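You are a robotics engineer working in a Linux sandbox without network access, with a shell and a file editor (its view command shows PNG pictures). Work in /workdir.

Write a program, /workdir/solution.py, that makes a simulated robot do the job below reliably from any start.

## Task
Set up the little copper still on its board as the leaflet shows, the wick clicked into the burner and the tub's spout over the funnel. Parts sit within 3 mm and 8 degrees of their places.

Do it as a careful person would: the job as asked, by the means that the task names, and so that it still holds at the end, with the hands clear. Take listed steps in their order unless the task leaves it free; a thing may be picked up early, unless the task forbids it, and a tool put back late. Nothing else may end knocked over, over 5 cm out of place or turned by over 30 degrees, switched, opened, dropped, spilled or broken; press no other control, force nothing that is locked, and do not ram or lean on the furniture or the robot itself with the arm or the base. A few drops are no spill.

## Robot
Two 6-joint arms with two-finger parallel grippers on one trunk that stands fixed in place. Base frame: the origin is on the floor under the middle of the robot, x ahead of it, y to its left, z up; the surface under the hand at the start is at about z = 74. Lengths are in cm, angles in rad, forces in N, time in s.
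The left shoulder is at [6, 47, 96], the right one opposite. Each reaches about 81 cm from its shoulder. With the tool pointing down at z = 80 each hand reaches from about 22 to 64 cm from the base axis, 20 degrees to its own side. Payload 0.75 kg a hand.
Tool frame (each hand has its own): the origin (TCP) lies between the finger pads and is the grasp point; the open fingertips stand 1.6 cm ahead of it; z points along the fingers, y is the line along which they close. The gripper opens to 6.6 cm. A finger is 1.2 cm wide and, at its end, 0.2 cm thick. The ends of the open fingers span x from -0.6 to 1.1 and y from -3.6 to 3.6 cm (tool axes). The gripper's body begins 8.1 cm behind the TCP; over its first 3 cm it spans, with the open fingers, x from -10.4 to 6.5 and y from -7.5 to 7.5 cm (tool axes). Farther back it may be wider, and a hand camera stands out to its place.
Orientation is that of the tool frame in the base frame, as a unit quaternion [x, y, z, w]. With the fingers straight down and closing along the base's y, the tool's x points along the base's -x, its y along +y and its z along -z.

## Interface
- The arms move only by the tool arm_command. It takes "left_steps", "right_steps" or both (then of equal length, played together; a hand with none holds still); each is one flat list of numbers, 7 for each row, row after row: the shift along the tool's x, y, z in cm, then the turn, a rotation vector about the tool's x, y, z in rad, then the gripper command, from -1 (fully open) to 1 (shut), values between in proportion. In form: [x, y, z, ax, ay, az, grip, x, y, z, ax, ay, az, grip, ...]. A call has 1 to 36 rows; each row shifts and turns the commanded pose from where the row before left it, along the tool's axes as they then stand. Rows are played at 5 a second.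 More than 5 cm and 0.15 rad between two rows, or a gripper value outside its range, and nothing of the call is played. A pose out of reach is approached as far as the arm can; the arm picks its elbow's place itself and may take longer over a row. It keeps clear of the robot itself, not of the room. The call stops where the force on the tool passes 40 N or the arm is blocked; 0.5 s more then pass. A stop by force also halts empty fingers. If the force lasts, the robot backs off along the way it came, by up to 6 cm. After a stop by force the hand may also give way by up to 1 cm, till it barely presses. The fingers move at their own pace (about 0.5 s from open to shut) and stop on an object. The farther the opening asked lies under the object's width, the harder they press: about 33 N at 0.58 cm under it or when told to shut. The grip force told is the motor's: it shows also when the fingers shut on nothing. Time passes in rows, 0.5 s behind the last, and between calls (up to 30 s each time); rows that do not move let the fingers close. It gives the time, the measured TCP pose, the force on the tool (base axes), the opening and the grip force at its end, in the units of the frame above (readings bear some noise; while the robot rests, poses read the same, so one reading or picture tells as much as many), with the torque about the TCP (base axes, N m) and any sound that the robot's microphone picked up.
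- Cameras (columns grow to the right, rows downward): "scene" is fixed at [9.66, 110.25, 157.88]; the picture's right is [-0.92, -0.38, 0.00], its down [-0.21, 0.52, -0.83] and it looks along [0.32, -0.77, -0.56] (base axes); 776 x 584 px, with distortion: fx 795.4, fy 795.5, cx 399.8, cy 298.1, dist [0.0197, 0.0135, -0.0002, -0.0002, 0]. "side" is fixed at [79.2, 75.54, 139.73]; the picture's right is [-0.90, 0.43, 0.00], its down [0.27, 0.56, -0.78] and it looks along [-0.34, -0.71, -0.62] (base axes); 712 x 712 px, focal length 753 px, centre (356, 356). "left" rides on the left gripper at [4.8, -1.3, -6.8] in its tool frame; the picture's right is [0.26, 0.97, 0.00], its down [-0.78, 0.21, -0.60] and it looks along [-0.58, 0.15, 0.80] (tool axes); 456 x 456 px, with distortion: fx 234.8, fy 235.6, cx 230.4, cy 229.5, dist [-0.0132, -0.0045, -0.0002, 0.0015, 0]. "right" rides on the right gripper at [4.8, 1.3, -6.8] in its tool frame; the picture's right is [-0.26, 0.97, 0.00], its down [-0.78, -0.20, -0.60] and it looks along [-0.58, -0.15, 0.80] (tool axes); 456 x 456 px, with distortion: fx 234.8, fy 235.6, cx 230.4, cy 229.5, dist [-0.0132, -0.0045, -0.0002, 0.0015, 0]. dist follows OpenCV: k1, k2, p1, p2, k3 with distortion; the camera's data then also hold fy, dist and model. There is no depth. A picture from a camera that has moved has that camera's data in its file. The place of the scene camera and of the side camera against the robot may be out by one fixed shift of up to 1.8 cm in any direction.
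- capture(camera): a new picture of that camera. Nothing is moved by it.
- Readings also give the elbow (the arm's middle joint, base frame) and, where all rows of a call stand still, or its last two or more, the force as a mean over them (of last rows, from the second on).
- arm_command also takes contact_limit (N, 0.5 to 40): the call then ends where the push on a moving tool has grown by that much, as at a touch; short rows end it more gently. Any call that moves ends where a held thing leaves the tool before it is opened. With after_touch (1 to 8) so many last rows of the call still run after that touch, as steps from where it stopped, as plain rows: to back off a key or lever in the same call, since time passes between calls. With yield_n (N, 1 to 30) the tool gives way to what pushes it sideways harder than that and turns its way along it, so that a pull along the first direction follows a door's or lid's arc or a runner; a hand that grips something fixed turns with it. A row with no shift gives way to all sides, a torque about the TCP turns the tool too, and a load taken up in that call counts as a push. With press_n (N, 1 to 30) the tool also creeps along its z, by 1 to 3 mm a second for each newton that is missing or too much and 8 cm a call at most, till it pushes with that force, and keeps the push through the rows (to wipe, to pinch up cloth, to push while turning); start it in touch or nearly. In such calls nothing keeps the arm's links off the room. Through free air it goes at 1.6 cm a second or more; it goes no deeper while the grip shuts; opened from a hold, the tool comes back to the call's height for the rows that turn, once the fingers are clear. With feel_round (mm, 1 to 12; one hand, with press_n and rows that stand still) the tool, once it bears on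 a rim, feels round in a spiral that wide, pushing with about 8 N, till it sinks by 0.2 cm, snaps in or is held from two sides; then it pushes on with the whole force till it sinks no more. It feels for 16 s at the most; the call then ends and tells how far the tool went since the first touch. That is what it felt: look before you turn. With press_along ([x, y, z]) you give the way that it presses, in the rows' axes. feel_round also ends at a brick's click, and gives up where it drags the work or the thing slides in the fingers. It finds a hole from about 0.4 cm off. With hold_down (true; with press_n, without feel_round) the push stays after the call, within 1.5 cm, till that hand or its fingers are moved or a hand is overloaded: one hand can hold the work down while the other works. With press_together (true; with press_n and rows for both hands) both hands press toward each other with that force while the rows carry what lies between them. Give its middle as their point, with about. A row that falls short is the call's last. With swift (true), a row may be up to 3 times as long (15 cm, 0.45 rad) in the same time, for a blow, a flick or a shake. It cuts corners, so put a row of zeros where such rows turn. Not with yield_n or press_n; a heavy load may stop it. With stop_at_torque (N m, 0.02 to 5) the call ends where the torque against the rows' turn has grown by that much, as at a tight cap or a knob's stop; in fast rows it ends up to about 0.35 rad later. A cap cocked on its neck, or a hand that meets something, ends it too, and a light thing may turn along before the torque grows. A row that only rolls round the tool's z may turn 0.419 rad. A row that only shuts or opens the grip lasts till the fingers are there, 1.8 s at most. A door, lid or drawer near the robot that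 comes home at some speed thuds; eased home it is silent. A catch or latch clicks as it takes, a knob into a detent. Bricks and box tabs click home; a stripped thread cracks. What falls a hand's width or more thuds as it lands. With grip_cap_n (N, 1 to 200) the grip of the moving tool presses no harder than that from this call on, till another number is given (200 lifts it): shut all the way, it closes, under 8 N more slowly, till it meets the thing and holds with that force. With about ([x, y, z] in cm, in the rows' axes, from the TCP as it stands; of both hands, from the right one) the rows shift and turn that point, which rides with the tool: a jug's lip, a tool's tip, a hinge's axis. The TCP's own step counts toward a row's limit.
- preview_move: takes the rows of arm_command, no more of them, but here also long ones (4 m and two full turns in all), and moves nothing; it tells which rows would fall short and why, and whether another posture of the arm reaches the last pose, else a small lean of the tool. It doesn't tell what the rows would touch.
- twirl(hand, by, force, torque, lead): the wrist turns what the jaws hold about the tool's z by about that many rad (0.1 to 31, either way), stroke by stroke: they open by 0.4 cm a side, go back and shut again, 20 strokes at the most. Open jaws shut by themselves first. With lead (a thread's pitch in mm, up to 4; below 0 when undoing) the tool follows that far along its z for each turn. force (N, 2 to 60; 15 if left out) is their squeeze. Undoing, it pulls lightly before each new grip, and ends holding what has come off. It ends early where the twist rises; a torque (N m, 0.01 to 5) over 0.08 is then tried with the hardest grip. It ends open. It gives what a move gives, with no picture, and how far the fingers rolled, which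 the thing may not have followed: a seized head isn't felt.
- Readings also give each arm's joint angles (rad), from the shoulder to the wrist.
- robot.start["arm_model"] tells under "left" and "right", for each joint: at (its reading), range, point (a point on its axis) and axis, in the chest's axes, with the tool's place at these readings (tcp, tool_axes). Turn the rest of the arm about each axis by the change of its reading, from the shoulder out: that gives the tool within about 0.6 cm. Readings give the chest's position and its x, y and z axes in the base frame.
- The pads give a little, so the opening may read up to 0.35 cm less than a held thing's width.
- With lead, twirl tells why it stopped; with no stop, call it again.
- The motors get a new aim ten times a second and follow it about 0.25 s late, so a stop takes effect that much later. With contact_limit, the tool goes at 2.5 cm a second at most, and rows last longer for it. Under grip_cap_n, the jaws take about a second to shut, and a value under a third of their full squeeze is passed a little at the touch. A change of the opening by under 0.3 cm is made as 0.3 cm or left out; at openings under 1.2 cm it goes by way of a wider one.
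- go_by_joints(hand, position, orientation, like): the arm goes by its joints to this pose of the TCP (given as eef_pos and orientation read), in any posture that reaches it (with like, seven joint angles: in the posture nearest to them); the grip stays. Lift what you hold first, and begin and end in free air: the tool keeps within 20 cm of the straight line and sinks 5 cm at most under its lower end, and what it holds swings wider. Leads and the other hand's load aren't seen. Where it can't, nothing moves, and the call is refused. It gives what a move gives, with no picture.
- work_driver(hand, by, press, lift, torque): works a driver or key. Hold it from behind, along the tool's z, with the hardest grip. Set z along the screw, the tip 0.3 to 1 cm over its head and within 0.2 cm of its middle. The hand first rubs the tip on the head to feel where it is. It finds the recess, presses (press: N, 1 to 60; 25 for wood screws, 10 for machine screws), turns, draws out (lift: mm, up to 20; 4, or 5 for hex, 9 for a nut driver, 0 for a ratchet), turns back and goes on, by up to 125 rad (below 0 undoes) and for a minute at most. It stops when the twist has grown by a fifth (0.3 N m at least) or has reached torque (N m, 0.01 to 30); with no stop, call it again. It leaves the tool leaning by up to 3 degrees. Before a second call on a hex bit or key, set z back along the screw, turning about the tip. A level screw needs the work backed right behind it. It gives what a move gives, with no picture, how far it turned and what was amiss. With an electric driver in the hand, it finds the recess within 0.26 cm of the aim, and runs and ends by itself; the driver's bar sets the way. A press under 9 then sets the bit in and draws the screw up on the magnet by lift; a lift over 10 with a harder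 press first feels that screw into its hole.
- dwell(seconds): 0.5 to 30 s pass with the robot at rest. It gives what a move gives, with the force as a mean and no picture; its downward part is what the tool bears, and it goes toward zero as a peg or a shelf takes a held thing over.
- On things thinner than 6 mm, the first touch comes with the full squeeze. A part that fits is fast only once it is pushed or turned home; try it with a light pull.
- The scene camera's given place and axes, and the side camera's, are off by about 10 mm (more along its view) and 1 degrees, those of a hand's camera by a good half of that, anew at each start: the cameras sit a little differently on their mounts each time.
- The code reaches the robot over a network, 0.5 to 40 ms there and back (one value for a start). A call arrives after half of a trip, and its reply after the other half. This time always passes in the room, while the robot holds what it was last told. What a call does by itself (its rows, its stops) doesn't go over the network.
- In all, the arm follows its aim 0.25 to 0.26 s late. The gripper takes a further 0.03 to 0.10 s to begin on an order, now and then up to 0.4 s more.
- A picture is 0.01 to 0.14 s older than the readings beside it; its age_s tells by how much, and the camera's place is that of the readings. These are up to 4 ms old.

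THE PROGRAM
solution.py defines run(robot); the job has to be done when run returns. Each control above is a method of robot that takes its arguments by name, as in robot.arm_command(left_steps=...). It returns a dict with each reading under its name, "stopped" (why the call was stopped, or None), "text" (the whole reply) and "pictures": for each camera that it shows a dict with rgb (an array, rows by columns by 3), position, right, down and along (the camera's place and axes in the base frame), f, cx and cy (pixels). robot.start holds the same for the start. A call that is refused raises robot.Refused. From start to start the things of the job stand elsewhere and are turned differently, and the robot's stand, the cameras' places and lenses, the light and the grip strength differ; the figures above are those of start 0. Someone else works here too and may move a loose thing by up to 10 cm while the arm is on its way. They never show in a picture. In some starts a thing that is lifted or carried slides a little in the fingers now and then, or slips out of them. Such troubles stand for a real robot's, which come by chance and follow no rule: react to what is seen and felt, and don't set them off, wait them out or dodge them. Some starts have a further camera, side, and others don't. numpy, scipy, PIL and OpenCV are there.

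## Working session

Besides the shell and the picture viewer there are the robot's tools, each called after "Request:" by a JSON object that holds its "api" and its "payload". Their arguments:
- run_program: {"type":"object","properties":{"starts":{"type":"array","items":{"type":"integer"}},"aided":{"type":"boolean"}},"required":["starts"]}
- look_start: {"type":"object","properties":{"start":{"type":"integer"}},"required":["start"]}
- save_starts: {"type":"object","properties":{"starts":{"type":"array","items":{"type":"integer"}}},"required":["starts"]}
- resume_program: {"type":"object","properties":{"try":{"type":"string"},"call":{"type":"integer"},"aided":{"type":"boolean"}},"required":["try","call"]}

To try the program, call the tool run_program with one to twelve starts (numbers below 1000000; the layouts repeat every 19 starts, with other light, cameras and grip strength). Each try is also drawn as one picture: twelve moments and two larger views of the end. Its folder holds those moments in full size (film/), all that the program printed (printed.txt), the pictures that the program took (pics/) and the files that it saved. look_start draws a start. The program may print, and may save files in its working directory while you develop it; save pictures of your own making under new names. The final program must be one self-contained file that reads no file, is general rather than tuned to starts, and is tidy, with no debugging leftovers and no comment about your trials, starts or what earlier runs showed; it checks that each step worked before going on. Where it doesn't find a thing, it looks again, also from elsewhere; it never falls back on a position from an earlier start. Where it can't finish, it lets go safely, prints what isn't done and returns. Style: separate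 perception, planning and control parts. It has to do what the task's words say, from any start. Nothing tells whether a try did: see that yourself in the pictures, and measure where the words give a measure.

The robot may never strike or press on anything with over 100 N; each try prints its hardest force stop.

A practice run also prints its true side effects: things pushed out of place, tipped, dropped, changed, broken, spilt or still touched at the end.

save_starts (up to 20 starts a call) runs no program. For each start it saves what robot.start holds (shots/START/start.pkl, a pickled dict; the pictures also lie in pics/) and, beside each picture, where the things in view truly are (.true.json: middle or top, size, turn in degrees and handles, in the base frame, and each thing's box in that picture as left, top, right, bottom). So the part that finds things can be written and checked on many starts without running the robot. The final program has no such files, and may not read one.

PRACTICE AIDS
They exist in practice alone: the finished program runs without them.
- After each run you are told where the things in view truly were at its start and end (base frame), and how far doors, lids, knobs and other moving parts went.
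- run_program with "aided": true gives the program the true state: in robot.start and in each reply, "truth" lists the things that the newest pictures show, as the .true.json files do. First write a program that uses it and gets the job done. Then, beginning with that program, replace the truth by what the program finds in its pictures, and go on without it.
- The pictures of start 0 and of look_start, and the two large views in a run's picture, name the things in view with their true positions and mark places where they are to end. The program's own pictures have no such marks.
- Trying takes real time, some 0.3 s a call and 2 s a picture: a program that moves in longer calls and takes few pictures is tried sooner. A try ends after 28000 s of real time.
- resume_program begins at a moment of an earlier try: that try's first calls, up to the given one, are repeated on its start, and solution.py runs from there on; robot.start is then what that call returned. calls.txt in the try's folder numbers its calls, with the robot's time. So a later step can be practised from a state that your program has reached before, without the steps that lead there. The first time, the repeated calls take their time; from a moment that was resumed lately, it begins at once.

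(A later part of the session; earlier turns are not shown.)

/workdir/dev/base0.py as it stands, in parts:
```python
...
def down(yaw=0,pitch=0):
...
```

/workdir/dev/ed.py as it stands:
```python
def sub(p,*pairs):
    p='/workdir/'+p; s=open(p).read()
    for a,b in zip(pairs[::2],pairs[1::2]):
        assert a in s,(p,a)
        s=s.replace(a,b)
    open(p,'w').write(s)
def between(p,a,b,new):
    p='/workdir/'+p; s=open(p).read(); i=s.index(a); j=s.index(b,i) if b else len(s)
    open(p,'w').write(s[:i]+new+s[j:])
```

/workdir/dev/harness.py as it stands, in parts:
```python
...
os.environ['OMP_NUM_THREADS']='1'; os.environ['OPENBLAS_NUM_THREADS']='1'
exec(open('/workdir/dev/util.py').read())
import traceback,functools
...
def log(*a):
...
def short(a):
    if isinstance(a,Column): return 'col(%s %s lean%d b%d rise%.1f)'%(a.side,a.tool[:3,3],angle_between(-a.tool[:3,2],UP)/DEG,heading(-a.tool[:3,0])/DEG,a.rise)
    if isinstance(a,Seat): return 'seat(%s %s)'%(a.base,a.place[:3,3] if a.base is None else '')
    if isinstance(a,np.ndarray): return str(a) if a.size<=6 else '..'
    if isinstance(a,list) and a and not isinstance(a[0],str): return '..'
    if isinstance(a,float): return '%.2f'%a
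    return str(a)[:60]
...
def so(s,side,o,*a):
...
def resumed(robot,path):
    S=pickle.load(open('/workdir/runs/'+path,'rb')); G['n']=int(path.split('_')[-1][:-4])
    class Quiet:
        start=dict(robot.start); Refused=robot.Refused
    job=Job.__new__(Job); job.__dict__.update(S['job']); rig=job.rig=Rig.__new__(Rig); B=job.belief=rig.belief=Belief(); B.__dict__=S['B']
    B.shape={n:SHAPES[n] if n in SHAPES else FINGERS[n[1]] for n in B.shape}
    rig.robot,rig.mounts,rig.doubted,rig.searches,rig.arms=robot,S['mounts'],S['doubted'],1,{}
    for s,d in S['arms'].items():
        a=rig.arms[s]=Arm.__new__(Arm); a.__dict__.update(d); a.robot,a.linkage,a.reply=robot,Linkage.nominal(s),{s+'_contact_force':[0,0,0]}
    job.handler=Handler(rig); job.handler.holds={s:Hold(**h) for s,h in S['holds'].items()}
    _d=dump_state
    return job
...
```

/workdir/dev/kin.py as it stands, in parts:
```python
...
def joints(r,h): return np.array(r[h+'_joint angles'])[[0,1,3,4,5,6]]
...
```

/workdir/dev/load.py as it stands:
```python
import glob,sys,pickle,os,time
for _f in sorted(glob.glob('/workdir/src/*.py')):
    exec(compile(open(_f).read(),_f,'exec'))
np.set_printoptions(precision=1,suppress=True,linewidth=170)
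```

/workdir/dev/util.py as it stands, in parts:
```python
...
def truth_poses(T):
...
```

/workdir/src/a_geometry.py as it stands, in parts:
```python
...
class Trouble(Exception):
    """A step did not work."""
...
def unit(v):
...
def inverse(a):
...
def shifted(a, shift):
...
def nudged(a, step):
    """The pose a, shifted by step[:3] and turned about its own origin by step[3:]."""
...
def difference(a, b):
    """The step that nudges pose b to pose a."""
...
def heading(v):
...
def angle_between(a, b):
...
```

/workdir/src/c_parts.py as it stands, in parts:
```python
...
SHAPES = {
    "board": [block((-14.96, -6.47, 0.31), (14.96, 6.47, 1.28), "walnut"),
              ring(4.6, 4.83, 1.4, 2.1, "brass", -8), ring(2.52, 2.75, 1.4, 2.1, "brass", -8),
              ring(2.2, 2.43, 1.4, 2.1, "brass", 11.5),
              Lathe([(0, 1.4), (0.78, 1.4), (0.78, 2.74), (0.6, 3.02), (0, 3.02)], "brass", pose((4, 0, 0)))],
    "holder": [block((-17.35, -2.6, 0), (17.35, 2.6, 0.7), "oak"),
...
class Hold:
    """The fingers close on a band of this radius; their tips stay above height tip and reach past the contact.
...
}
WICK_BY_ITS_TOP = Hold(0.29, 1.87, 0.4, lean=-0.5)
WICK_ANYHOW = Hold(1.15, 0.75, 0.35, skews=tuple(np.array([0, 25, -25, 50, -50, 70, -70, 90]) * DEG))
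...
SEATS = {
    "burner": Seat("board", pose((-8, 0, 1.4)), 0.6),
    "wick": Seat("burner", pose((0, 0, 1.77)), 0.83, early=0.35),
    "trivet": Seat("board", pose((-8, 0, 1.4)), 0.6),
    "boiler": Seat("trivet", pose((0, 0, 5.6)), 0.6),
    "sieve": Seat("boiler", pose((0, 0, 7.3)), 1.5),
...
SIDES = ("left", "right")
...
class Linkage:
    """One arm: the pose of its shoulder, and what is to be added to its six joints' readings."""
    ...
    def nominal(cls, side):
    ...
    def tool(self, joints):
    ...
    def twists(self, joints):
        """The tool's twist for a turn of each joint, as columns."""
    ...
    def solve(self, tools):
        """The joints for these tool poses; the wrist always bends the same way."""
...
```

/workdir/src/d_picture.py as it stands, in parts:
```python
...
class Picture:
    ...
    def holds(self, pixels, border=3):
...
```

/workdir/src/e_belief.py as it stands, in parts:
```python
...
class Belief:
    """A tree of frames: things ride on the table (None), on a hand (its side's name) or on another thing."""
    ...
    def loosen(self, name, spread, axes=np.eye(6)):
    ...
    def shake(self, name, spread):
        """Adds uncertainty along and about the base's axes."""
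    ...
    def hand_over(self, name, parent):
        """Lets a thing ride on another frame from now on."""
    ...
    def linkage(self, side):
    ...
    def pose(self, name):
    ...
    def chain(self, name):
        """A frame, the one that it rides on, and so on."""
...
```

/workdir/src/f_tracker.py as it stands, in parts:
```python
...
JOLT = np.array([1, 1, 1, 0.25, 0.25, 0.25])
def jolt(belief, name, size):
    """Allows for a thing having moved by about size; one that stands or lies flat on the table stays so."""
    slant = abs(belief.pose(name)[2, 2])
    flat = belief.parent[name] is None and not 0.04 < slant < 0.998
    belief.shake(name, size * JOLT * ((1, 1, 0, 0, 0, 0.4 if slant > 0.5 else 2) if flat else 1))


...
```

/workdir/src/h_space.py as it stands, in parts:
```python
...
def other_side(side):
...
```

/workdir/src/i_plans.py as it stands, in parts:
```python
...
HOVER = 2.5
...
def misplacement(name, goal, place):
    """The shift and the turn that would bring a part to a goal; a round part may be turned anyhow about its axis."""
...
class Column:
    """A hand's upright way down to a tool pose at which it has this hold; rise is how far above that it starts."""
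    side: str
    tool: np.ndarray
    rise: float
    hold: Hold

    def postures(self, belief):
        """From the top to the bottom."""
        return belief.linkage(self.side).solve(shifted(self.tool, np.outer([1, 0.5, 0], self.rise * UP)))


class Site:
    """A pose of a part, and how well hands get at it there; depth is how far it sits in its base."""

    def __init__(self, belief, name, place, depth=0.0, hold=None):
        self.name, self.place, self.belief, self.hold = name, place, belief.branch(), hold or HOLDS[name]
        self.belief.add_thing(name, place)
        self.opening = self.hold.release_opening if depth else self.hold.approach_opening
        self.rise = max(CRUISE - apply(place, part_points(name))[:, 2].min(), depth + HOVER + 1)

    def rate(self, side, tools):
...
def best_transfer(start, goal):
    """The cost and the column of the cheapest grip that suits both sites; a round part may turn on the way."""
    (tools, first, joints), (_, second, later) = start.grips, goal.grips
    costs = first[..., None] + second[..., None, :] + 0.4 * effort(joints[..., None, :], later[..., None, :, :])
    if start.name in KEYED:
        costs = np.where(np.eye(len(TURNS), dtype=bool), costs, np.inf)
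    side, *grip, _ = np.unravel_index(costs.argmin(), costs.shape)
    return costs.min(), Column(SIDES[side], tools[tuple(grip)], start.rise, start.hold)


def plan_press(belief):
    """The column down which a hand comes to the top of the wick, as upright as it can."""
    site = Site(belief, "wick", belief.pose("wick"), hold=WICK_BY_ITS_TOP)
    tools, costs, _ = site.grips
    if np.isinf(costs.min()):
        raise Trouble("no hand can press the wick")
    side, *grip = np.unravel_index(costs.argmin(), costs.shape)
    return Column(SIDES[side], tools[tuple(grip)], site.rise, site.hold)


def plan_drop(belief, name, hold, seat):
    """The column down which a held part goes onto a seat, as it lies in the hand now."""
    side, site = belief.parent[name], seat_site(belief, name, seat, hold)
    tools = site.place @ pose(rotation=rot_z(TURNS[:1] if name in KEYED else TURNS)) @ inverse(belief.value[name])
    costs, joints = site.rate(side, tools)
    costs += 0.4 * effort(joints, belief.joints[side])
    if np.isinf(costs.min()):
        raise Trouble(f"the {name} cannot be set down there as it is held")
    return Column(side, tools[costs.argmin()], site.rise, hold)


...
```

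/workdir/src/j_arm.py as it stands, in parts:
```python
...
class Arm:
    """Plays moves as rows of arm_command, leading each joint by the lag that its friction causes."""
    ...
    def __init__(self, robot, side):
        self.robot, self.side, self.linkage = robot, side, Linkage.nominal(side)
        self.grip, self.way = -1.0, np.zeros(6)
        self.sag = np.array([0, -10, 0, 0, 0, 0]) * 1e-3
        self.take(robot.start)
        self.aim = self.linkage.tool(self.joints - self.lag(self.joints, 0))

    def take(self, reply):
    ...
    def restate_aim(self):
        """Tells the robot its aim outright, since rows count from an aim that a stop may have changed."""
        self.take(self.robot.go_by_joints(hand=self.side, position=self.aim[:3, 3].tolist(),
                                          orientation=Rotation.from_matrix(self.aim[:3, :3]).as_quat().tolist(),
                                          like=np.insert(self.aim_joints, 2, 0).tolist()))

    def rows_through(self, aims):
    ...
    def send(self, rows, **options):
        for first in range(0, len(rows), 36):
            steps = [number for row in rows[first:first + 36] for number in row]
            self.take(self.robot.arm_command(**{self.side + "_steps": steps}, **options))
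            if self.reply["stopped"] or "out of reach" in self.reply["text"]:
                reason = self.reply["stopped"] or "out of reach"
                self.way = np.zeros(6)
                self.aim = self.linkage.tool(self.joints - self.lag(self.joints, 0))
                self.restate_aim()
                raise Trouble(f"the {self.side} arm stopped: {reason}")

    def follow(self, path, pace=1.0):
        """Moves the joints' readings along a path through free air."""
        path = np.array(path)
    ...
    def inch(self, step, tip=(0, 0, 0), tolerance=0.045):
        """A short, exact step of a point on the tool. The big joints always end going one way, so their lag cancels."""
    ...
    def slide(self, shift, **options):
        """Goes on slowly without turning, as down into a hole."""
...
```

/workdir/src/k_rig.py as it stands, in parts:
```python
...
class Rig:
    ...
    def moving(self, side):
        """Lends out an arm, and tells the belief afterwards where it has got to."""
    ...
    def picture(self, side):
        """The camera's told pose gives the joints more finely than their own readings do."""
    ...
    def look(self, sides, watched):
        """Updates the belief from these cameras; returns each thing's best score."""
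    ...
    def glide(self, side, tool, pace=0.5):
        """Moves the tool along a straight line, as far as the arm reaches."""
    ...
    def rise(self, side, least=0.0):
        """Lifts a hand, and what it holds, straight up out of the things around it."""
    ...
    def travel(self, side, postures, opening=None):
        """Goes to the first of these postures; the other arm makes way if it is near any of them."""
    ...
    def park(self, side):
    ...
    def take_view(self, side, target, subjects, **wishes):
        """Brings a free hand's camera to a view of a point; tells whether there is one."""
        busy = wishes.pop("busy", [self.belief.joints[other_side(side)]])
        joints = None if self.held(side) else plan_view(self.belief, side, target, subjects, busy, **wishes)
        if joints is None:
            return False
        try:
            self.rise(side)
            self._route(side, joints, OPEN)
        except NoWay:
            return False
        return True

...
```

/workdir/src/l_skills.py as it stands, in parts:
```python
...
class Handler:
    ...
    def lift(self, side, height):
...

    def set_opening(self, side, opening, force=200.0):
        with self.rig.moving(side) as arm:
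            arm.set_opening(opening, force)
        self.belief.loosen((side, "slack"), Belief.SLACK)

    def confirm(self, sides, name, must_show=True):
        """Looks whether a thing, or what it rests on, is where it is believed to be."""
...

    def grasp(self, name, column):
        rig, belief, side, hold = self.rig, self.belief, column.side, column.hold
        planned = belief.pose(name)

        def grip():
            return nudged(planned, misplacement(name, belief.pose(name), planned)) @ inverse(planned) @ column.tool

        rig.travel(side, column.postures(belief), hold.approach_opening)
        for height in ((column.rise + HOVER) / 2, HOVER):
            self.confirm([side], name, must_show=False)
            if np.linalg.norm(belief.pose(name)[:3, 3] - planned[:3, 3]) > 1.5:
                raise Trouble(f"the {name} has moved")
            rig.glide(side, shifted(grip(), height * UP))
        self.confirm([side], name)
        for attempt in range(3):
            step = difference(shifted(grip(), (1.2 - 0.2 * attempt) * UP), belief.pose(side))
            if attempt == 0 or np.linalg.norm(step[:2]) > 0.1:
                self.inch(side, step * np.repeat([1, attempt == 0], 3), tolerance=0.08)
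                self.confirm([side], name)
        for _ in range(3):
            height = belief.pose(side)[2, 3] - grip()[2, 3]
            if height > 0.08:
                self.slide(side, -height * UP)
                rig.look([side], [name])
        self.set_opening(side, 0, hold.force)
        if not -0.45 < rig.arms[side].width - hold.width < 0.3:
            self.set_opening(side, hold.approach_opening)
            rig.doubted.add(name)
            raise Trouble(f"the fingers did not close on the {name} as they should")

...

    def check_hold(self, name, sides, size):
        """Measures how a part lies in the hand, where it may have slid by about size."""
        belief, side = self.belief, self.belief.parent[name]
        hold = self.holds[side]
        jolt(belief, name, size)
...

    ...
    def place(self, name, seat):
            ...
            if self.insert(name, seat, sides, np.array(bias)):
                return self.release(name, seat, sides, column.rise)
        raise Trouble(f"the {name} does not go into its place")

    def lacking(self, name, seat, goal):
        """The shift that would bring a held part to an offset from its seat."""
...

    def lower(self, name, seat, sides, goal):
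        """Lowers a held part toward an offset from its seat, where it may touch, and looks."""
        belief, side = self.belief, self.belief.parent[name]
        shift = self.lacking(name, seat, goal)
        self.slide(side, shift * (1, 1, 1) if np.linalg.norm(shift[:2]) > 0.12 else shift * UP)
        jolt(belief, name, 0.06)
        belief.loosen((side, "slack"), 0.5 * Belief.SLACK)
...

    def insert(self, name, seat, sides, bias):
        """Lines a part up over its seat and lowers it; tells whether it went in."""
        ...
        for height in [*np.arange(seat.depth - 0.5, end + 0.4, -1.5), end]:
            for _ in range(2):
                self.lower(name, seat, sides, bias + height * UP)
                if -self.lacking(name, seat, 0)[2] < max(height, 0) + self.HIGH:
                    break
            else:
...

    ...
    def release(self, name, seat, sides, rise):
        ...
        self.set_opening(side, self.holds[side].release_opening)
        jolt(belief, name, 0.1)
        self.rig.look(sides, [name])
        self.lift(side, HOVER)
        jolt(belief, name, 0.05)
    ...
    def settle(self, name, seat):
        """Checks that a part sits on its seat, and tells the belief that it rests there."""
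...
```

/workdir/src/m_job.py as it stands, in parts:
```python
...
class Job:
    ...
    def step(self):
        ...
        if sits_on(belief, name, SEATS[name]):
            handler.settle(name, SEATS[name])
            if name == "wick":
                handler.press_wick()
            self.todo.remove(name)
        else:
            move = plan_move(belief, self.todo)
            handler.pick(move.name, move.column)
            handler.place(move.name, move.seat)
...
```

```bash
cd /workdir && cat >> dev/harness.py <<'E'
_send=Arm.send; SENDS=[]
def send_(s,rows,**k):
    _send(s,rows,**k); r=s.reply
    SENDS.append((s.side,s.aim_joints,s.joints,np.array(r[s.side+'_contact_force']),np.array(r[s.side+'_ft_torque'])))
    if not G.get('light'): pickle.dump(SENDS,open('sends.pkl','wb'))
Arm.send=send_
E
python - <<'E'
import sys; sys.path.insert(0,'/workdir/dev')
from ed import *
sub('src/j_arm.py','''        self.take(self.robot.go_by_joints(hand=self.side, position=self.aim[:3, 3].tolist(),
                                          orientation=Rotation.from_matrix(self.aim[:3, :3]).as_quat().tolist(),
                                          like=np.insert(self.aim_joints, 2, 0).tolist()))
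''','''        self.aim_known = False
        with suppress(self.robot.Refused):
            self.take(self.robot.go_by_joints(hand=self.side, position=self.aim[:3, 3].tolist(),
                                              orientation=Rotation.from_matrix(self.aim[:3, :3]).as_quat().tolist(),
                                              like=np.insert(self.aim_joints, 2, 0).tolist()))
            self.aim_known = True
''','''                raise Trouble(f"the {self.side} arm stopped: {reason}")
''','''                raise Trouble(f"the {self.side} arm stopped: {reason}")
        if not self.aim_known:
            self.restate_aim()
''','''        self.grip, self.way = -1.0, np.zeros(6)
''','''        self.grip, self.way, self.aim_known = -1.0, np.zeros(6), False
''')
sub('src/k_rig.py','''        busy = wishes.pop("busy", [self.belief.joints[other_side(side)]])
''','''        busy = [self.belief.joints[other_side(side)], *wishes.pop("busy", [])]
''')
sub('dev/harness.py',"a.__dict__.update(d);","a.aim_known=True; a.__dict__.update(d);")
E
cat > solution.py <<'E'
exec(open('/workdir/dev/harness.py').read())
@guarded
def run(robot):
    job=resumed(robot,'029_start7/state_188.pkl'); rig=job.rig; B=job.belief; h=job.handler
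    hold=Hold(0.5,1.76,0.0,lean=0.0)
    site=Site(B,'wick',B.pose('wick'),hold=Hold(0.29, 1.87, 0.4, lean=0.))
    tools,costs,_=site.grips; side,*grip=np.unravel_index(costs.argmin(),costs.shape); side=SIDES[side]
    col=Column(side,tools[tuple(grip)],site.rise,hold); log(short(col))
    rig.travel(side,col.postures(B),1.1)
    arm=rig.arms[side]
    for hh in (6,3,1.2):
        rig.look([side],['wick']); rig.glide(side,shifted(col.tool,hh*UP))
    rig.look([side],['wick'])
    h.inch(side,difference(shifted(col.tool,1*UP),B.pose(side))); rig.look([side],['wick'])
    for i in range(12):
        h.slide(side,-0.3*UP); r=arm.reply
        log('push',i,r[side+'_contact_force'],r[side+'_ft_torque'],r[side+'_eef_pos'],r[side+'_orientation'],'heard' in r['text'])
        if np.linalg.norm(r[side+'_contact_force'])>30: break
    log(r['text'])
    rig.picture(side); log(G['truth']['wick'][:3,3],G['truth']['burner'][:3,3])
    h.slide(side,4*UP)
    rig.rise(side); rig.park(side); rig.park(other_side(side))
E
```

```text
(no output)
```

Request:
{"api": "resume_program", "payload": {"try": "029_start7", "call": 188, "aided": true}}

```text
start 7: the program ran to its end; ended at 294 s after 32 calls; force stops 0; side effects: none; picture: runs/030_start7/film.png
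truly, at the start (base frame, cm): still board middle [50.0, 0.1, 75.5], turned -95.0 degrees; spirit burner middle [38.4, 46.4, 75.3], turned -92.0 degrees; iron trivet middle [34.8, 36.5, 77.1], turned -10.0 degrees; copper boiler middle [53.0, 36.0, 78.4], turned -90.0 degrees; mash sieve middle [68.1, 30.0, 75.6], turned 128.0 degrees; copper helmet middle [51.6, 49.9, 77.3], turned -77.0 degrees; oak pillar middle [30.0, -21.3, 78.3], turned -102.0 degrees; cooling tub middle [48.3, -29.0, 77.9], turned -179.0 degrees; copper coil middle [32.8, -39.5, 78.2], turned -111.0 degrees; swan neck pipe middle [32.0, 0.7, 79.5], turned -98.0 degrees; dial thermometer middle [60.9, 20.6, 75.7], turned -152.0 degrees; blue flask middle [37.5, -27.2, 76.8], turned 107.0 degrees; small funnel middle [37.2, -20.0, 75.5], turned -107.0 degrees; wick plug middle [37.9, 27.0, 75.0], turned 93.0 degrees; pipe holder middle [32.4, 3.7, 76.5], turned -98.0 degrees
truly, at the end (base frame, cm): still board middle [50.0, 0.1, 75.5], turned -95.0 degrees; spirit burner middle [50.6, 8.1, 76.7], turned 159.0 degrees; iron trivet middle [34.8, 36.5, 77.1], turned -10.0 degrees; copper boiler middle [53.0, 36.0, 78.4], turned -90.0 degrees; mash sieve middle [68.1, 30.0, 75.6], turned 128.0 degrees; copper helmet middle [51.6, 49.9, 77.3], turned -77.0 degrees; oak pillar middle [30.0, -21.3, 78.3], turned -102.0 degrees; cooling tub middle [48.3, -29.0, 77.9], turned -179.0 degrees; copper coil middle [32.8, -39.5, 78.2], turned -111.0 degrees; swan neck pipe middle [32.0, 0.7, 79.5], turned -98.0 degrees; dial thermometer middle [60.9, 20.6, 75.7], turned -152.0 degrees; blue flask middle [37.5, -27.2, 76.8], turned 107.0 degrees; small funnel middle [37.2, -20.0, 75.5], turned -107.0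 degrees; wick plug middle [50.6, 8.1, 78.4], turned 100.0 degrees
```

```bash
cd /workdir && cut -c1-220 runs/030_start7/log.txt; cat > dev/k1.py <<'E'
exec(open('/workdir/dev/util.py').read())
np.set_printoptions(precision=2,suppress=True,linewidth=200)
D=[]
for r in sys.argv[1:]: D+=pickle.load(open(f'/workdir/runs/{r}/sends.pkl','rb'))
X=[];Y=[]
for side,a,q,F,T in D:
    L=Linkage.nominal(side); p=L.tool(q)[:3,3]
    W=np.r_[F,100*T+np.cross(p,F)]
    X.append(a-q); Y.append(-L.twists(q).T@W)
    if len(D)<60: print(side[0],(1e3*X[-1]).round(1),Y[-1].round(0))
X=np.array(X);Y=np.array(Y)
for j in range(6):
    c=np.polyfit(X[:,j],Y[:,j],1); print(j,c,np.std(Y[:,j]-np.polyval(c,X[:,j])))
E
python dev/k1.py 030_start7
```

```text
   0.0 c188  col(left [51.22  8.37 80.85] lean10 b-40 rise7.2)
   0.0 c188  park right
 266.9 c191  L1 l wick=95 moved [-0.02  0.03 -0.01] | the88 boa95 bur93 w1.12
 267.9 c193  L2 l wick=94 moved [ 0.    0.01 -0.01] | the90 boa95 bur90 w1.12
 268.9 c195  L3 l wick=92 moved [ 0.01  0.   -0.01] | the85 boa92 bur89 w1.12
 269.9 c197  L4 l wick=91 moved [ 0.   -0.   -0.01] | boa89 bur92 w1.12
 276.8 c204  L5 l wick=89 moved [ 0. -0. -0.] | boa89 bur90 w1.12
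 277.8 c205  push 0 [2.8, -1.6, 3.0] [0.12, 0.17, -0.02] [50.81, 8.0, 81.71] [0.331, 0.939, -0.048, 0.079] False
 278.6 c206  push 1 [-0.8, 0.7, 2.8] [0.08, 0.07, -0.04] [50.75, 8.03, 81.38] [0.331, 0.939, -0.048, 0.079] False
 279.4 c207  push 2 [-4.2, 3.7, 3.8] [0.19, 0.15, -0.02] [50.7, 8.06, 81.01] [0.331, 0.939, -0.047, 0.077] False
 280.1 c208  push 3 [-3.1, 3.1, 5.0] [0.19, 0.18, -0.02] [50.79, 7.99, 81.02] [0.331, 0.939, -0.048, 0.079] False
 280.8 c209  push 4 [0.3, -0.8, 6.3] [0.18, 0.18, -0.02] [50.88, 7.87, 81.02] [0.33, 0.939, -0.049, 0.083] False
 281.6 c210  push 5 [1.7, -2.1, 8.9] [0.22, 0.18, -0.01] [50.95, 7.83, 81.0] [0.33, 0.939, -0.05, 0.085] False
 282.3 c211  push 6 [0.5, -0.1, 11.2] [0.21, 0.22, -0.03] [51.01, 7.78, 80.98] [0.33, 0.939, -0.051, 0.088] False
 283.0 c212  REPLY arm_command None ['heard: snap']
 283.0 c212  push 7 [2.2, -0.5, 13.6] [0.23, 0.22, 0.03] [51.01, 7.76, 80.88] [0.33, 0.938, -0.051, 0.089] True
 283.8 c213  push 8 [0.0, 2.3, 14.2] [0.27, 0.21, -0.03] [51.09, 7.71, 80.87] [0.33, 0.938, -0.052, 0.091] False
 284.5 c214  push 9 [-2.1, 3.5, 16.6] [0.33, 0.29, -0.02] [51.13, 7.64, 80.86] [0.33, 0.938, -0.052, 0.092] False
 285.2 c215  push 10 [-0.2, 0.4, 18.6] [0.32, 0.28, 0.01] [51.23, 7.59, 80.87] [0.33, 0.938, -0.054, 0.096] False
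 286.0 c216  push 11 [-1.3, 1.3, 20.5] [0.33, 0.32, -0.03] [51.29, 7.54, 80.86] [0.33, 0.938, -0.054, 0.097] False
 286.0 c216  time_s: 286.0
left_eef_pos: [51.29, 7.54, 80.86]
left_orientation: [0.33, 0.938, -0.054, 0.097]
left_contact_force: [-1.3, 1.3, 20.5]
left_ft_torque: [0.33, 0.32, -0.03]
left_gripper_width: 1.12
left_finger_force: 0.1
left_joint angles: [0.707, 0.904, 0.0, 0.991, 0.037, 1.026, 0.014]
left_elbow: [26.71, 29.28, 109.9]
right_eef_pos: [29.77, -40.14, 102.91]
right_orientation: [0.002, 0.999, 0.001, 0.05]
right_contact_force: [3.1, 1.1, -0.2]
right_ft_torque: [-0.02, -0.07, -0.02]
right_gripper_width: 6.61
right_finger_force: 0.0
right_joint angles: [0.304, -0.428, 0.0, 2.098, -0.028, 1.377, 0.311]
right_elbow: [-0.7, -49.09, 125.79]
left joints allow a turn about the tool's z of: [2.967, -2.967]
chest position: [-0.04, 0.0, 96.0]
chest axes: [[1.0, 0.0, 0.0004], [0.0, 1.0, -0.0001], [-0.0004, 0.0001, 1.0]]
 286.0 c217  [50.8  8.  77.1] [50.8  8.  75.4]
 290.3 c219  park left
 293.8 c220  park right
 293.8 c220  END real 181 cpu 3
r [ -2.2 -25.2   2.8   3.4   2.7  -2. ] [-24.  18. 231.  -6. 160.   0.]
l [  2.7  -6.  -16.5  -3.    5.5   7.6] [  -2. -166. -340.   -3. -244.   -0.]
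l [ 0.2 -3.5 -2.5  4.2 -3.5  0.4] [ 54. 174. 135.  10.  38.  -1.]
l [ -2.9  -1.3 -10.2   7.    0.7  -1.8] [ 13. 133. 114.   8.  39.  -0.]
l [  2.7  -7.9   2.8   0.7 -11.7   4.3] [  2. 162. 121.   5.  29.   2.]
l [ 0.7 -9.2 -5.9  0.4  0.6  2.8] [ 46. 169. 175.   6.  76.  -2.]
l [ 1.3 -5.7 -6.2  0.6  1.5  4.5] [ -3.   9. -90.   1. -79.  -1.]
l [  2.8 -10.9  -6.   -1.7  -2.6   8.1] [ 32. 190. 191.   9.  81.   2.]
l [ 3.2 -7.2  1.7 -1.8 -7.1  6.7] [ 61. 168. 134.  21.  38.   4.]
l [  2.7 -12.   -0.4  -1.7  -7.1   6. ] [ -5. 172. 182.  -1.  80.   3.]
l [ 3.2 -9.3  2.6 -1.8 -7.8  6.5] [  2. 196. 159.   5.  50.   7.]
l [ 2.8 -6.9  0.4 -1.7 -4.   6. ] [ 36. 203. 167.   7.  53.   1.]
l [ 2.5 -6.4 -1.6 -1.4 -4.6  5.4] [ -4. 140.  49.   1. -21.   4.]
l [  2.4  -9.2   1.9  -1.3 -10.3   4.9] [  -0.  118.  -64.    6. -120.    2.]
l [ 2.6 -4.4  2.4 -1.6 -8.6  7.1] [ 16. 205.   8.   7. -94.   2.]
l [ 1.9 -1.9  7.1 -1.3 -9.8  6.1] [-26. 361. 200.  -9.  13.   2.]
l [ 2.2  4.2  4.1 -1.3 -5.8  6.2] [-29. 542. 337. -10.  59.   1.]
l [ 2.2  8.7  4.2 -1.2 -5.5  6.1] [ 12. 645. 346.  -0.  23.   2.]
l [  1.9  10.2   8.3  -0.9 -12.1   5.3] [ 67. 811. 468.  12.  62.  -3.]
l [  2.2  14.4   9.6  -0.9 -12.5   5.3] [101. 793. 385.  29.  -4.   3.]
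l [  1.7  18.6  10.9  -0.6 -14.    4.4] [ 73. 892. 386.  20. -50.   2.]
l [  2.1  23.2  11.6  -0.6 -13.4   4.7] [  11. 1067.  555.   -3.   29.   -1.]
l [  2.1  28.2  11.2  -0.5 -12.9   4.5] [   5. 1158.  574.   -4.    8.    2.]
l [  2.3 -27.4 -11.5  -2.2   2.2   6.3] [  11. -148. -193.    8. -102.    4.]
l [ -0.5 -47.7 -14.8  -1.6   4.3  -0.5] [   1. -261. -125.   10.   13.    3.]
l [  1.3 -18.7   1.1  -7.    3.6  10.3] [ -7.  24. 218. -10. 134.   3.]
0 [2415.51   12.9 ] 31.80759869160718
1 [21202.61   391.15] 159.12555020154852
2 [23876.25   159.93] 116.21544741567133
3 [631.36   5.04] 9.199424846672477
4 [-361.92    8.55] 83.48026531498212
5 [274.22   0.2 ] 2.0642954797455295
```

```bash
cd /workdir && awk '/106.6 c52/,/157.4 c117/' runs/029_start2/log.txt | cut -c1-175 | head -60; awk '/c275/,/274.6 c290/' runs/029_start2/log.txt | cut -c1-175 | head -30
```

```text
 106.6 c52  place thermometer seat(holder )
 112.2 c53   take_view right [31.35  8.33 76.95] ['thermometer', 'holder']
 118.2 c56   L8 r holder=96 moved [-0.15  0.07  0.  ] | boa91 the90 pip94 w6.61
 118.2 c56   L9 l holder=92 moved [-0.07 -0.05 -0.  ] | the50 pip92 w3.60
 118.2 c58   L10 r thermometer=87 inhand [0.09 0.02 0.06] | hol94 pip91 boa92 w6.61
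 118.2 c58   L11 l thermometer=90 inhand [ 0.19 -0.05  0.2 ] | hol93 pip96 w3.60
 118.2 c58   insert thermometer seat(holder ) ['right', 'left'] [0 0 0]
 120.6 c61    L12 r thermometer=95 inhand [-0.01 -0.    0.01] | hol92 pip95 boa91 w6.61
 120.6 c61    L13 l thermometer=93 inhand [ 0.02 -0.    0.05] | hol96 pip96 w3.60
 120.6 c61    steer h4.14 lack [-0.1   0.09 -0.2 ] tilt [0.1 0.5 0. ] doubt 0.03 true [-0.1   0.15 -0.06] F [ 3. -1.  3.]
 123.1 c65    L14 r thermometer=96 inhand [ 0.01 -0.   -0.01] | hol93 pip94 boa91 w6.61
 123.1 c65    L15 l thermometer=94 inhand [-0.    0.    0.02] | hol95 pip96 fla84 w3.60
 123.1 c65    steer h2.94 lack [-0.07  0.08  0.1 ] tilt [-0.1  0.7  0. ] doubt 0.02 true [0.   0.15 0.24] F [ 3. -2.  3.]
 127.9 c71    L16 r thermometer=94 inhand [-0.01  0.    0.01] | hol92 pip95 boa92 w6.61
 127.9 c71    L17 l thermometer=93 inhand [0.01 0.   0.01] | hol94 pip96 fla88 w3.60
 127.9 c71    steer h2.24 lack [-0.05  0.1   0.04] tilt [-0.1  1.   0. ] doubt 0.02 true [0.   0.15 0.14] F [ 3. -1.  2.]
 131.5 c76    L18 r thermometer=94 inhand [0.01 0.   0.  ] | hol93 pip96 boa92 w6.61
 131.5 c76    L19 l thermometer=93 inhand [-0.01 -0.    0.  ] | hol93 pip95 fla90 w3.60
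 131.5 c76    steer h2.14 lack [-0.03  0.05  0.16] tilt [-0.4  0.9  0. ] doubt 0.02 true [0.1  0.15 0.24] F [ 4. -2.  2.]
 132.8 c79    L20 r thermometer=92 inhand [-0.01  0.01  0.06] | hol93 pip95 boa92 w6.61
 132.8 c79    L21 l thermometer=93 inhand [ 0.02 -0.01 -0.05] | hol93 pip95 fla97 w3.60
 132.8 c79    lower h1.14 lack [ 0.01  0.07 -0.4 ] tilt [-0.2  1.3  0. ] doubt 0.03 true [ 0.    0.15 -0.36] F [1. 2. 7.]
 134.2 c82    L22 r thermometer=91 inhand [-0.01 -0.    0.  ] | hol92 pip95 boa92 w6.61
 134.2 c82    L23 l thermometer=93 inhand [ 0.01 -0.   -0.01] | hol93 pip94 fla96 w3.60
 134.2 c82    lower h1.14 lack [-0.01  0.05 -0.37] tilt [-0.3  1.3  0. ] doubt 0.03 true [ 0.    0.15 -0.36] F [-2.  6. 12.]
 134.2 c82   insert thermometer seat(holder ) ['right', 'left'] [0 0 0]
 135.7 c85    L24 r thermometer=95 inhand [-0.    0.    0.01] | hol93 pip95 boa91 w6.61
 135.7 c85    L25 l thermometer=94 inhand [-0.02  0.   -0.  ] | hol96 pip97 w3.60
 135.7 c85    steer h4.14 lack [-0.15  0.21  0.15] tilt [0.  0.1 0. ] doubt 0.03 true [-0.2   0.25  0.04] F [-2. -0. -5.]
 138.0 c89    L26 r thermometer=96 inhand [-0.   -0.01 -0.02] | hol93 pip95 boa92 w6.61
 138.0 c89    L27 l thermometer=94 inhand [0.   0.01 0.01] | hol95 pip95 fla94 w3.60
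 138.0 c89    steer h2.94 lack [-0.04  0.11 -0.01] tilt [0. 0. 0.] doubt 0.02 true [0.   0.25 0.04] F [ 3. -1.  2.]
 143.9 c96    L28 r thermometer=95 inhand [-0. -0. -0.] | hol92 pip95 boa92 w6.61
 143.9 c96    L29 l thermometer=93 inhand [0.01 0.   0.  ] | hol93 pip96 fla93 w3.60
 143.9 c96    steer h2.24 lack [-0.2   0.08  0.12] tilt [-0.   0.1  0. ] doubt 0.02 true [-0.2   0.15  0.24] F [ 2. -0.  2.]
 146.4 c100    L30 r thermometer=95 inhand [-0.    0.    0.02] | hol95 pip96 boa92 w6.61
 146.4 c100    L31 l thermometer=92 inhand [ 0.   -0.   -0.01] | hol94 pip95 fla91 w3.60
 146.4 c100    steer h2.14 lack [-0.05  0.06  0.11] tilt [-0.3  0.  -0. ] doubt 0.02 true [0.   0.15 0.14] F [ 3. -1.  2.]
 151.1 c106    L32 r thermometer=94 inhand [ 0.01 -0.   -0.01] | hol93 pip96 boa92 w6.61
 151.1 c106    L33 l thermometer=91 inhand [-0. -0. -0.] | hol94 pip95 fla94 w3.60
 151.1 c106    steer h2.04 lack [-0.06  0.09  0.11] tilt [-0.2  0.1  0. ] doubt 0.02 true [0.   0.25 0.14] F [ 3. -0.  3.]
 154.8 c111    L34 r thermometer=95 inhand [-0.    0.    0.01] | hol93 pip95 boa92 w6.61
 154.8 c111    L35 l thermometer=92 inhand [ 0.    0.   -0.01] | hol94 pip95 fla95 w3.60
 154.8 c111    steer h1.99 lack [0.02 0.05 0.1 ] tilt [-0.3 -0.1 -0. ] doubt 0.02 true [0.1  0.15 0.19] F [ 3. -2.  0.]
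 156.1 c114    L36 r thermometer=93 inhand [-0.01  0.01  0.04] | hol93 pip95 boa92 w6.61
 156.1 c114    L37 l thermometer=92 inhand [ 0.01 -0.   -0.03] | hol93 pip94 fla97 w3.60
 156.1 c114    lower h1.14 lack [ 0.05  0.11 -0.44] tilt [-0.1  0.2  0. ] doubt 0.03 true [ 0.    0.25 -0.46] F [-2.  5.  8.]
 157.4 c117    L38 r thermometer=93 inhand [-0.1  -0.05 -0.05] | hol94 pip95 boa92 w6.61
```

```bash
cd /workdir && head -c 1500 dev/t7.py; python - <<'E'
exec(open('/workdir/dev/util.py').read())
np.set_printoptions(precision=2,suppress=True,linewidth=200)
L=pickle.load(open('/workdir/dev/layouts.pkl','rb'))
P=[];Q=[]
for k,T in (L.items() if isinstance(L,dict) else enumerate(L)):
    if not isinstance(T,dict): T=truth_poses(T)
    p=(inverse(T['holder'])@T['pipe'])[:3,3]; P.append(p)
    if 'thermometer' in T:
        t=(inverse(T['holder'])@T['thermometer'])[:3,3]
        if np.linalg.norm(t-(-9,0,1))<3: Q.append(t); print(k,t)
print(np.mean(P,0),np.std(P,0),np.mean(Q,0))
E
grep -n "insert\|lower h" runs/029_start2/log.txt | sed -n 40,75p | cut -c1-170
```

```text
exec(open('/workdir/dev/util.py').read())
import json
def world(k):
    st=pickle.load(open(f'/workdir/shots/{k}/start.pkl','rb')); T=pickle.load(open('/workdir/dev/layouts.pkl','rb'))[k]
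    B=Belief()
    for h in SIDES:
        q=Linkage.nominal(h).solve(pose((30,-38*Linkage.nominal(h).sign,103),tool_axes(0,.1)))
        B.add_arm(h,q,inverse(Linkage.nominal(h).tool(jr(st,h)))@Picture(h,st['pictures'][h]).told); B.move_arm(h,q,6.6)
    for n,p in T.items(): B.add_thing(n,p,np.zeros(6))
    return B,T
if __name__=='__main__':
  for k in map(int,sys.argv[2:]):
    B,T=world(k); t0=time.time(); line=''; todo=[n for n in SEATS]
    while len(todo)>13-int(sys.argv[1]) and todo:
        n=todo[0]
        try: m=plan_move(B,todo)
        except Trouble as e:
            line+=' %s XX'%n[:3]; B.add_thing(n,seat_pose(B,SEATS[n]),np.zeros(6)); todo.pop(0); continue
        n=m.name; h=m.column.side; g=seat_pose(B,m.seat); B.joints[h]=m.column.postures(B)[-1]; B.hand_over(n,h)
        try: c=plan_drop(B,n,m.column.hold,m.seat)
        except Trouble: line+=' DROPFAIL'; c=m.column
        line+=' %s %s%d'%(n[:3],h[0],round(angle_between(-c.tool[:3,2],UP)/DEG))
        if m.seat is SEATS[n]:
            todo.pop(0); P=c.postures(B); B.joints[h]=P[0]; tg=g[:3,3]+m.seat.depth*UP; o=other_side(h)
            q=plan_view(B,o,tg,[n,m.seat.base],P,c.tool[:3,2]-c.tool[:3,0])
            if q is None: line+='(-)'
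            else:
                d=tg-(B.linkage(o).tool(q)@B.value[o,'camera'])10 [-8.93 -0.08  1.3 ]
11 [-10.56  -0.91   0.8 ]
12 [-9.   -0.04  1.3 ]
16 [-7.5   2.13  0.8 ]
[3.05 0.   1.  ] [0.05 0.04 0.  ] [-9.    0.27  1.05]
```

```bash
cd /workdir && awk '/206.6 c190/,/274.6 c290  pick/' runs/029_start2/log.txt | grep "insert\|lower h\|settle" | cut -c1-170; python dev/see.py 029_start2 34 35 36 half=50 n=3 && cp v/a.png v/a1.png && python dev/see.py 029_start2 34 35 36 half=50 n=3 raw=1 && python -c "
import cv2,numpy as np
cv2.imwrite('/workdir/v/a.png',np.vstack([cv2.imread('/workdir/v/a1.png'),cv2.imread('/workdir/v/a.png')]))"
```

```text
 208.3 c196   insert thermometer seat(holder ) ['right', 'left'] [0 0 0]
 236.9 c235    lower h1.14 lack [ 0.    0.09 -0.4 ] tilt [-0.7 -0.5 -0. ] doubt 0.03 true [ 0.    0.15 -0.36] F [-1.  5.  7.]
 238.2 c238    lower h1.14 lack [-0.    0.1  -0.38] tilt [-0.5 -0.5 -0. ] doubt 0.03 true [ 0.    0.15 -0.36] F [-2.  6. 11.]
 238.2 c238   insert thermometer seat(holder ) ['right', 'left'] [0 0 0]
 265.8 c277    lower h1.14 lack [ 0.05  0.12 -0.43] tilt [ 0.   0.3 -0. ] doubt 0.03 true [ 0.1   0.25 -0.46] F [4. 2. 9.]
 267.2 c280    lower h1.14 lack [ 0.01 -0.08  0.44] tilt [-0.   0.4 -0. ] doubt 0.03 true [0.1  0.05 0.44] F [ 3. -2.  2.]
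 268.7 c283    lower h-0.15 lack [ 0.01 -0.09 -0.13] tilt [-0. -0. -0.] doubt 0.04 true [ 0.1  -0.05 -0.15] F [-3.  5.  7.]
 274.6 c290    settle thermometer [ 0.   -0.04  0.04  0.09  0.54 -0.  ]
```

View /workdir/v/a.png

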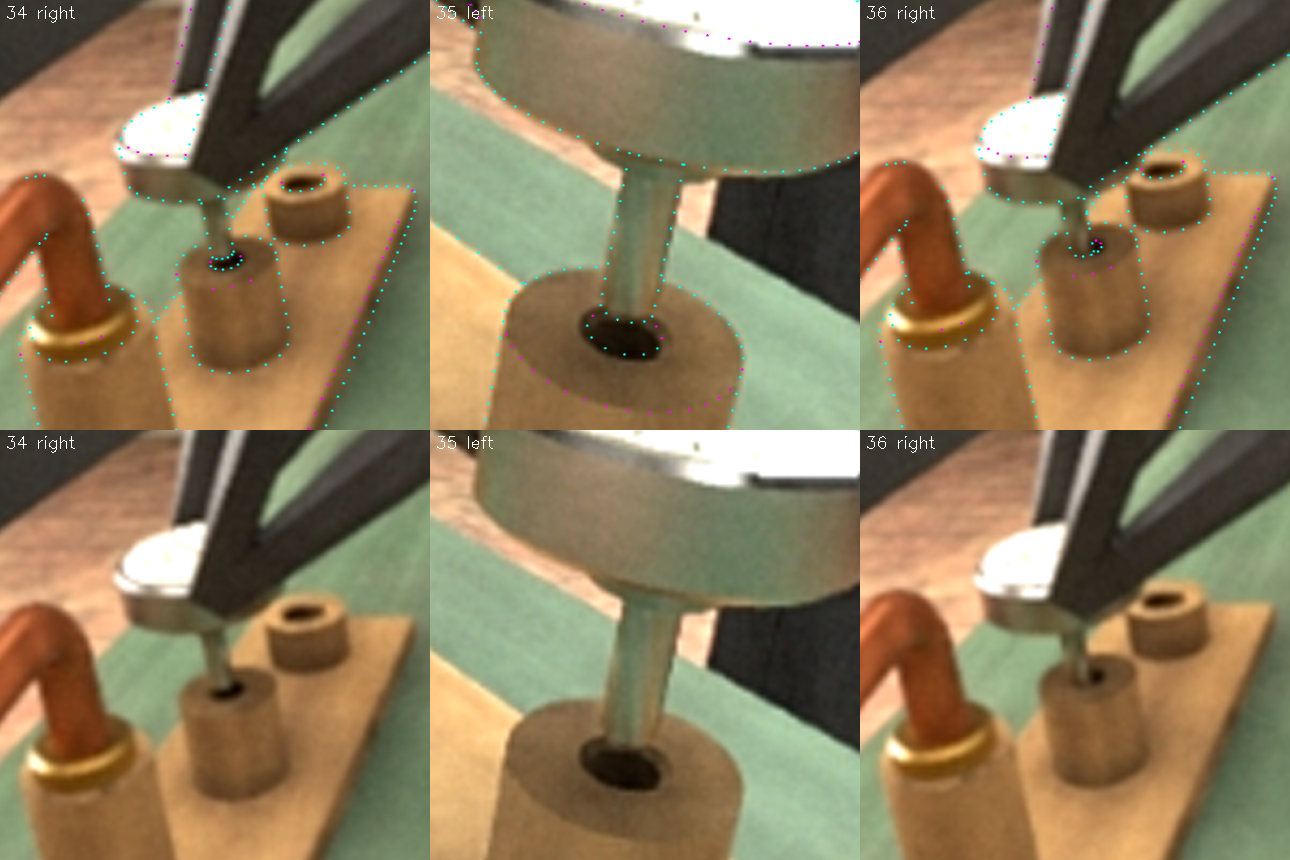

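```bash
cd /workdir && python - <<'E'
import sys; sys.path.insert(0,'/workdir/dev')
from ed import *
sub('src/c_parts.py','WICK_BY_ITS_TOP = Hold(0.29, 1.87, 0.4, lean=-0.5)','WICK_ASTRIDE = Hold(0.5, 1.87, 0.0, lean=0.1)')
sub('src/i_plans.py','hold=WICK_BY_ITS_TOP','hold=WICK_ASTRIDE',
'"""The column down which a hand comes to the top of the wick, as upright as it can."""','"""The column down which the fingertips come onto the wick\'s collar, astride of its thin top."""',
'''    """A hand's upright way down to a tool pose at which it has this hold; rise is how far above that it starts."""
    side: str
    tool: np.ndarray
    rise: float
    hold: Hold

    def postures(self, belief):
        """From the top to the bottom."""
        return belief.linkage(self.side).solve(shifted(self.tool, np.outer([1, 0.5, 0], self.rise * UP)))
''','''    """A hand's upright way down to a tool pose at which it holds a part at a site."""
    side: str
    tool: np.ndarray
    site: "Site"

    def postures(self, belief):
        """From the top to the bottom."""
        return belief.linkage(self.side).solve(shifted(self.tool, np.outer([1, 0.5, 0], self.site.rise * UP)))

    def tool_now(self, belief):
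        """The tool pose for the same hold on the part as it is now believed to be."""
        name, planned = self.site.name, self.site.place
        return nudged(planned, misplacement(name, belief.pose(name), planned)) @ inverse(planned) @ self.tool
''',
'"""A pose of a part, and how well hands get at it there; depth is how far it sits in its base."""','''"""A pose of a part, and how well hands get at it there.

    depth is how far the part sits in its base, and rise is how far over the site a hand starts its way down.
    """''',
'Column(SIDES[side], tools[tuple(grip)], start.rise, start.hold)','Column(SIDES[side], tools[tuple(grip)], start)',
'Column(SIDES[side], tools[tuple(grip)], site.rise, site.hold)','Column(SIDES[side], tools[tuple(grip)], site)',
'Column(side, tools[costs.argmin()], site.rise, hold)','Column(side, tools[costs.argmin()], site)')
between('src/l_skills.py','    def grasp(self','    def check_hold','''    def approach(self, column):
        """Brings the open fingers to about a centimetre over their hold, looking all the way."""
        rig, belief, side, site = self.rig, self.belief, column.side, column.site
        rig.travel(side, column.postures(belief), site.hold.approach_opening)
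        for height in ((site.rise + HOVER) / 2, HOVER):
            self.confirm([side], site.name, must_show=False)
            if np.linalg.norm(belief.pose(site.name)[:3, 3] - site.place[:3, 3]) > 1.5:
                raise Trouble(f"the {site.name} has moved")
            rig.glide(side, shifted(column.tool_now(belief), height * UP))
        self.confirm([side], site.name)
        for attempt in range(3):
            step = difference(shifted(column.tool_now(belief), (1.2 - 0.2 * attempt) * UP), belief.pose(side))
            if attempt == 0 or np.linalg.norm(step[:2]) > 0.1:
                self.inch(side, step * np.repeat([1, attempt == 0], 3), tolerance=0.08)
                self.confirm([side], site.name)

    def pick(self, column):
        rig, belief, side, name, hold = self.rig, self.belief, column.side, column.site.name, column.site.hold
        self.approach(column)
        for _ in range(3):
            height = belief.pose(side)[2, 3] - column.tool_now(belief)[2, 3]
            if height > 0.08:
                self.slide(side, -height * UP)
                rig.look([side], [name])
        self.set_opening(side, 0, hold.force)
        if not -0.45 < rig.arms[side].width - hold.width < 0.3:
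            self.set_opening(side, hold.approach_opening)
            rig.doubted.add(name)
            raise Trouble(f"the fingers did not close on the {name} as they should")
        self.holds[side] = hold
        belief.hand_over(name, side)
        jolt(belief, name, 0.1)
        self.lift(side, HOVER)
        self.check_hold(name, [side], 0.1)
        rig.rise(side, column.site.rise - HOVER)

    def press_wick(self):
        """Pushes on the wick's collar with the fingertips; tells whether it clicked."""
        column = plan_press(self.belief)
        self.approach(column)
        self.set_opening(column.side, WICK_ASTRIDE.width)
        with self.rig.moving(column.side) as arm:
            clicked = arm.press_until_click()
        self.belief.loosen((column.side, "slack"), Belief.SLACK)
        for name in self.belief.chain("wick"):
            jolt(self.belief, name, 0.05)
        return clicked

''')
sub('src/l_skills.py','return self.release(name, seat, sides, column.rise)','return self.release(name, seat, sides, column.site.rise)',
'''    def lower(self, name, seat, sides, goal):
        """Lowers a held part toward an offset from its seat, where it may touch, and looks."""
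        belief, side = self.belief, self.belief.parent[name]
        shift = self.lacking(name, seat, goal)
        self.slide(side, shift * (1, 1, 1) if np.linalg.norm(shift[:2]) > 0.12 else shift * UP)
''','''    def lower(self, name, seat, sides, goal, caught=False):
        """Lowers a held part toward an offset from its seat, where it may touch, and looks.

        A part that has caught on a rim is led a little past the middle, to make up for the joints' friction.
        """
        belief, side = self.belief, self.belief.parent[name]
        shift = self.lacking(name, seat, goal)
        if caught:
            shift = np.r_[shift[:2] + min(np.linalg.norm(shift[:2]), 0.08) * unit(shift[:2]), 0.6 * shift[2]]
        self.slide(side, shift if caught or np.linalg.norm(shift[:2]) > 0.12 else shift * UP)
''','''            for _ in range(2):
                self.lower(name, seat, sides, bias + height * UP)
''','''            for attempt in range(3):
                self.lower(name, seat, sides, bias + height * UP, caught=attempt > 0)
''','''        jolt(belief, name, 0.1)
        self.rig.look(sides, [name])
        self.lift(side, HOVER)''','''        belief.shake(name, (0.1, 0.1, 0.1 + seat.early / 2, 0.025, 0.025, 0.025))
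        self.rig.look(sides, [name])
        self.lift(side, HOVER)''')
sub('src/f_tracker.py','''    """Allows for a thing having moved by about size; one that stands or lies flat on the table stays so."""
    slant = abs(belief.pose(name)[2, 2])
    flat = belief.parent[name] is None and not 0.04 < slant < 0.998
    belief.shake(name, size * JOLT * ((1, 1, 0, 0, 0, 0.4 if slant > 0.5 else 2) if flat else 1))
''','''    """Allows for a thing having moved by about size; what it rests on keeps it from sinking."""
    slant, freedom = abs(belief.pose(name)[2, 2]), np.ones(6)
    if belief.parent[name] in SHAPES:
        freedom = (1, 1, 0.15, 0.5, 0.5, 1)
    elif belief.parent[name] is None and not 0.04 < slant < 0.998:
        freedom = (1, 1, 0, 0, 0, 0.4 if slant > 0.5 else 2)
    belief.shake(name, size * JOLT * freedom)
''')
sub('src/j_arm.py','''    def set_opening(self''','''    def press_until_click(self, most=33.0):
        """Pushes straight down, harder and harder, and lets off again; tells whether a click was heard."""
        aim, spot, clicked = self.aim, self.tool[:2, 3], False
        for _ in range(20):
            self.slide(np.r_[0.8 * (spot - self.tool[:2, 3]), -0.34])
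            clicked = any(line.startswith("heard") and ("snap" in line or "click" in line)
                          for line in self.reply["text"].splitlines())
            if clicked or np.linalg.norm(self.reply[self.side + "_contact_force"]) > most:
                break
        self.slide(aim[:3, 3] + UP - self.aim[:3, 3])
        self.way = np.zeros(6)
        return clicked

    def set_opening(self''')
sub('src/m_job.py','''            handler.settle(name, SEATS[name])
            if name == "wick":
                handler.press_wick()
            self.todo.remove(name)
''','''            handler.settle(name, SEATS[name])
            if name == "wick" and not handler.press_wick():
                raise Trouble("the wick has not clicked")
            self.todo.remove(name)
''','handler.pick(move.name, move.column)','handler.pick(move.column)')
sub('dev/harness.py',"return 'col(%s %s lean%d b%d rise%.1f)'%(a.side,a.tool[:3,3],angle_between(-a.tool[:3,2],UP)/DEG,heading(-a.tool[:3,0])/DEG,a.rise)","return '%s col(%s %s lean%d b%d rise%.1f)'%(a.site.name,a.side,a.tool[:3,3],angle_between(-a.tool[:3,2],UP)/DEG,heading(-a.tool[:3,0])/DEG,a.site.rise)")
sub('dev/t7.py','m.column.hold','m.column.site.hold')
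E
cat >> dev/harness.py <<'E'
_slide=Arm.slide
def slide_(s,shift,**k):
    _slide(s,shift,**k)
    if shift[2]==-0.34: log('push',s.reply[s.side+'_contact_force'],s.reply[s.side+'_eef_pos'])
Arm.slide=slide_
E
grep -n "column\.\(rise\|hold\)\|move\.name\|Move(" src/*.py
cat > solution.py <<'E'
exec(open('/workdir/dev/harness.py').read())
@guarded
def run(robot):
    job=Job(robot); job.MOST_TROUBLES=6
    job.run()
E
```

```text
src/i_plans.py:244:                to_beat, move = 1 + max(first, second), Move(name, column, seat)
src/i_plans.py:290:    return move or Move(name, column, SEATS[name])
src/m_job.py:48:            handler.place(move.name, move.seat)
```

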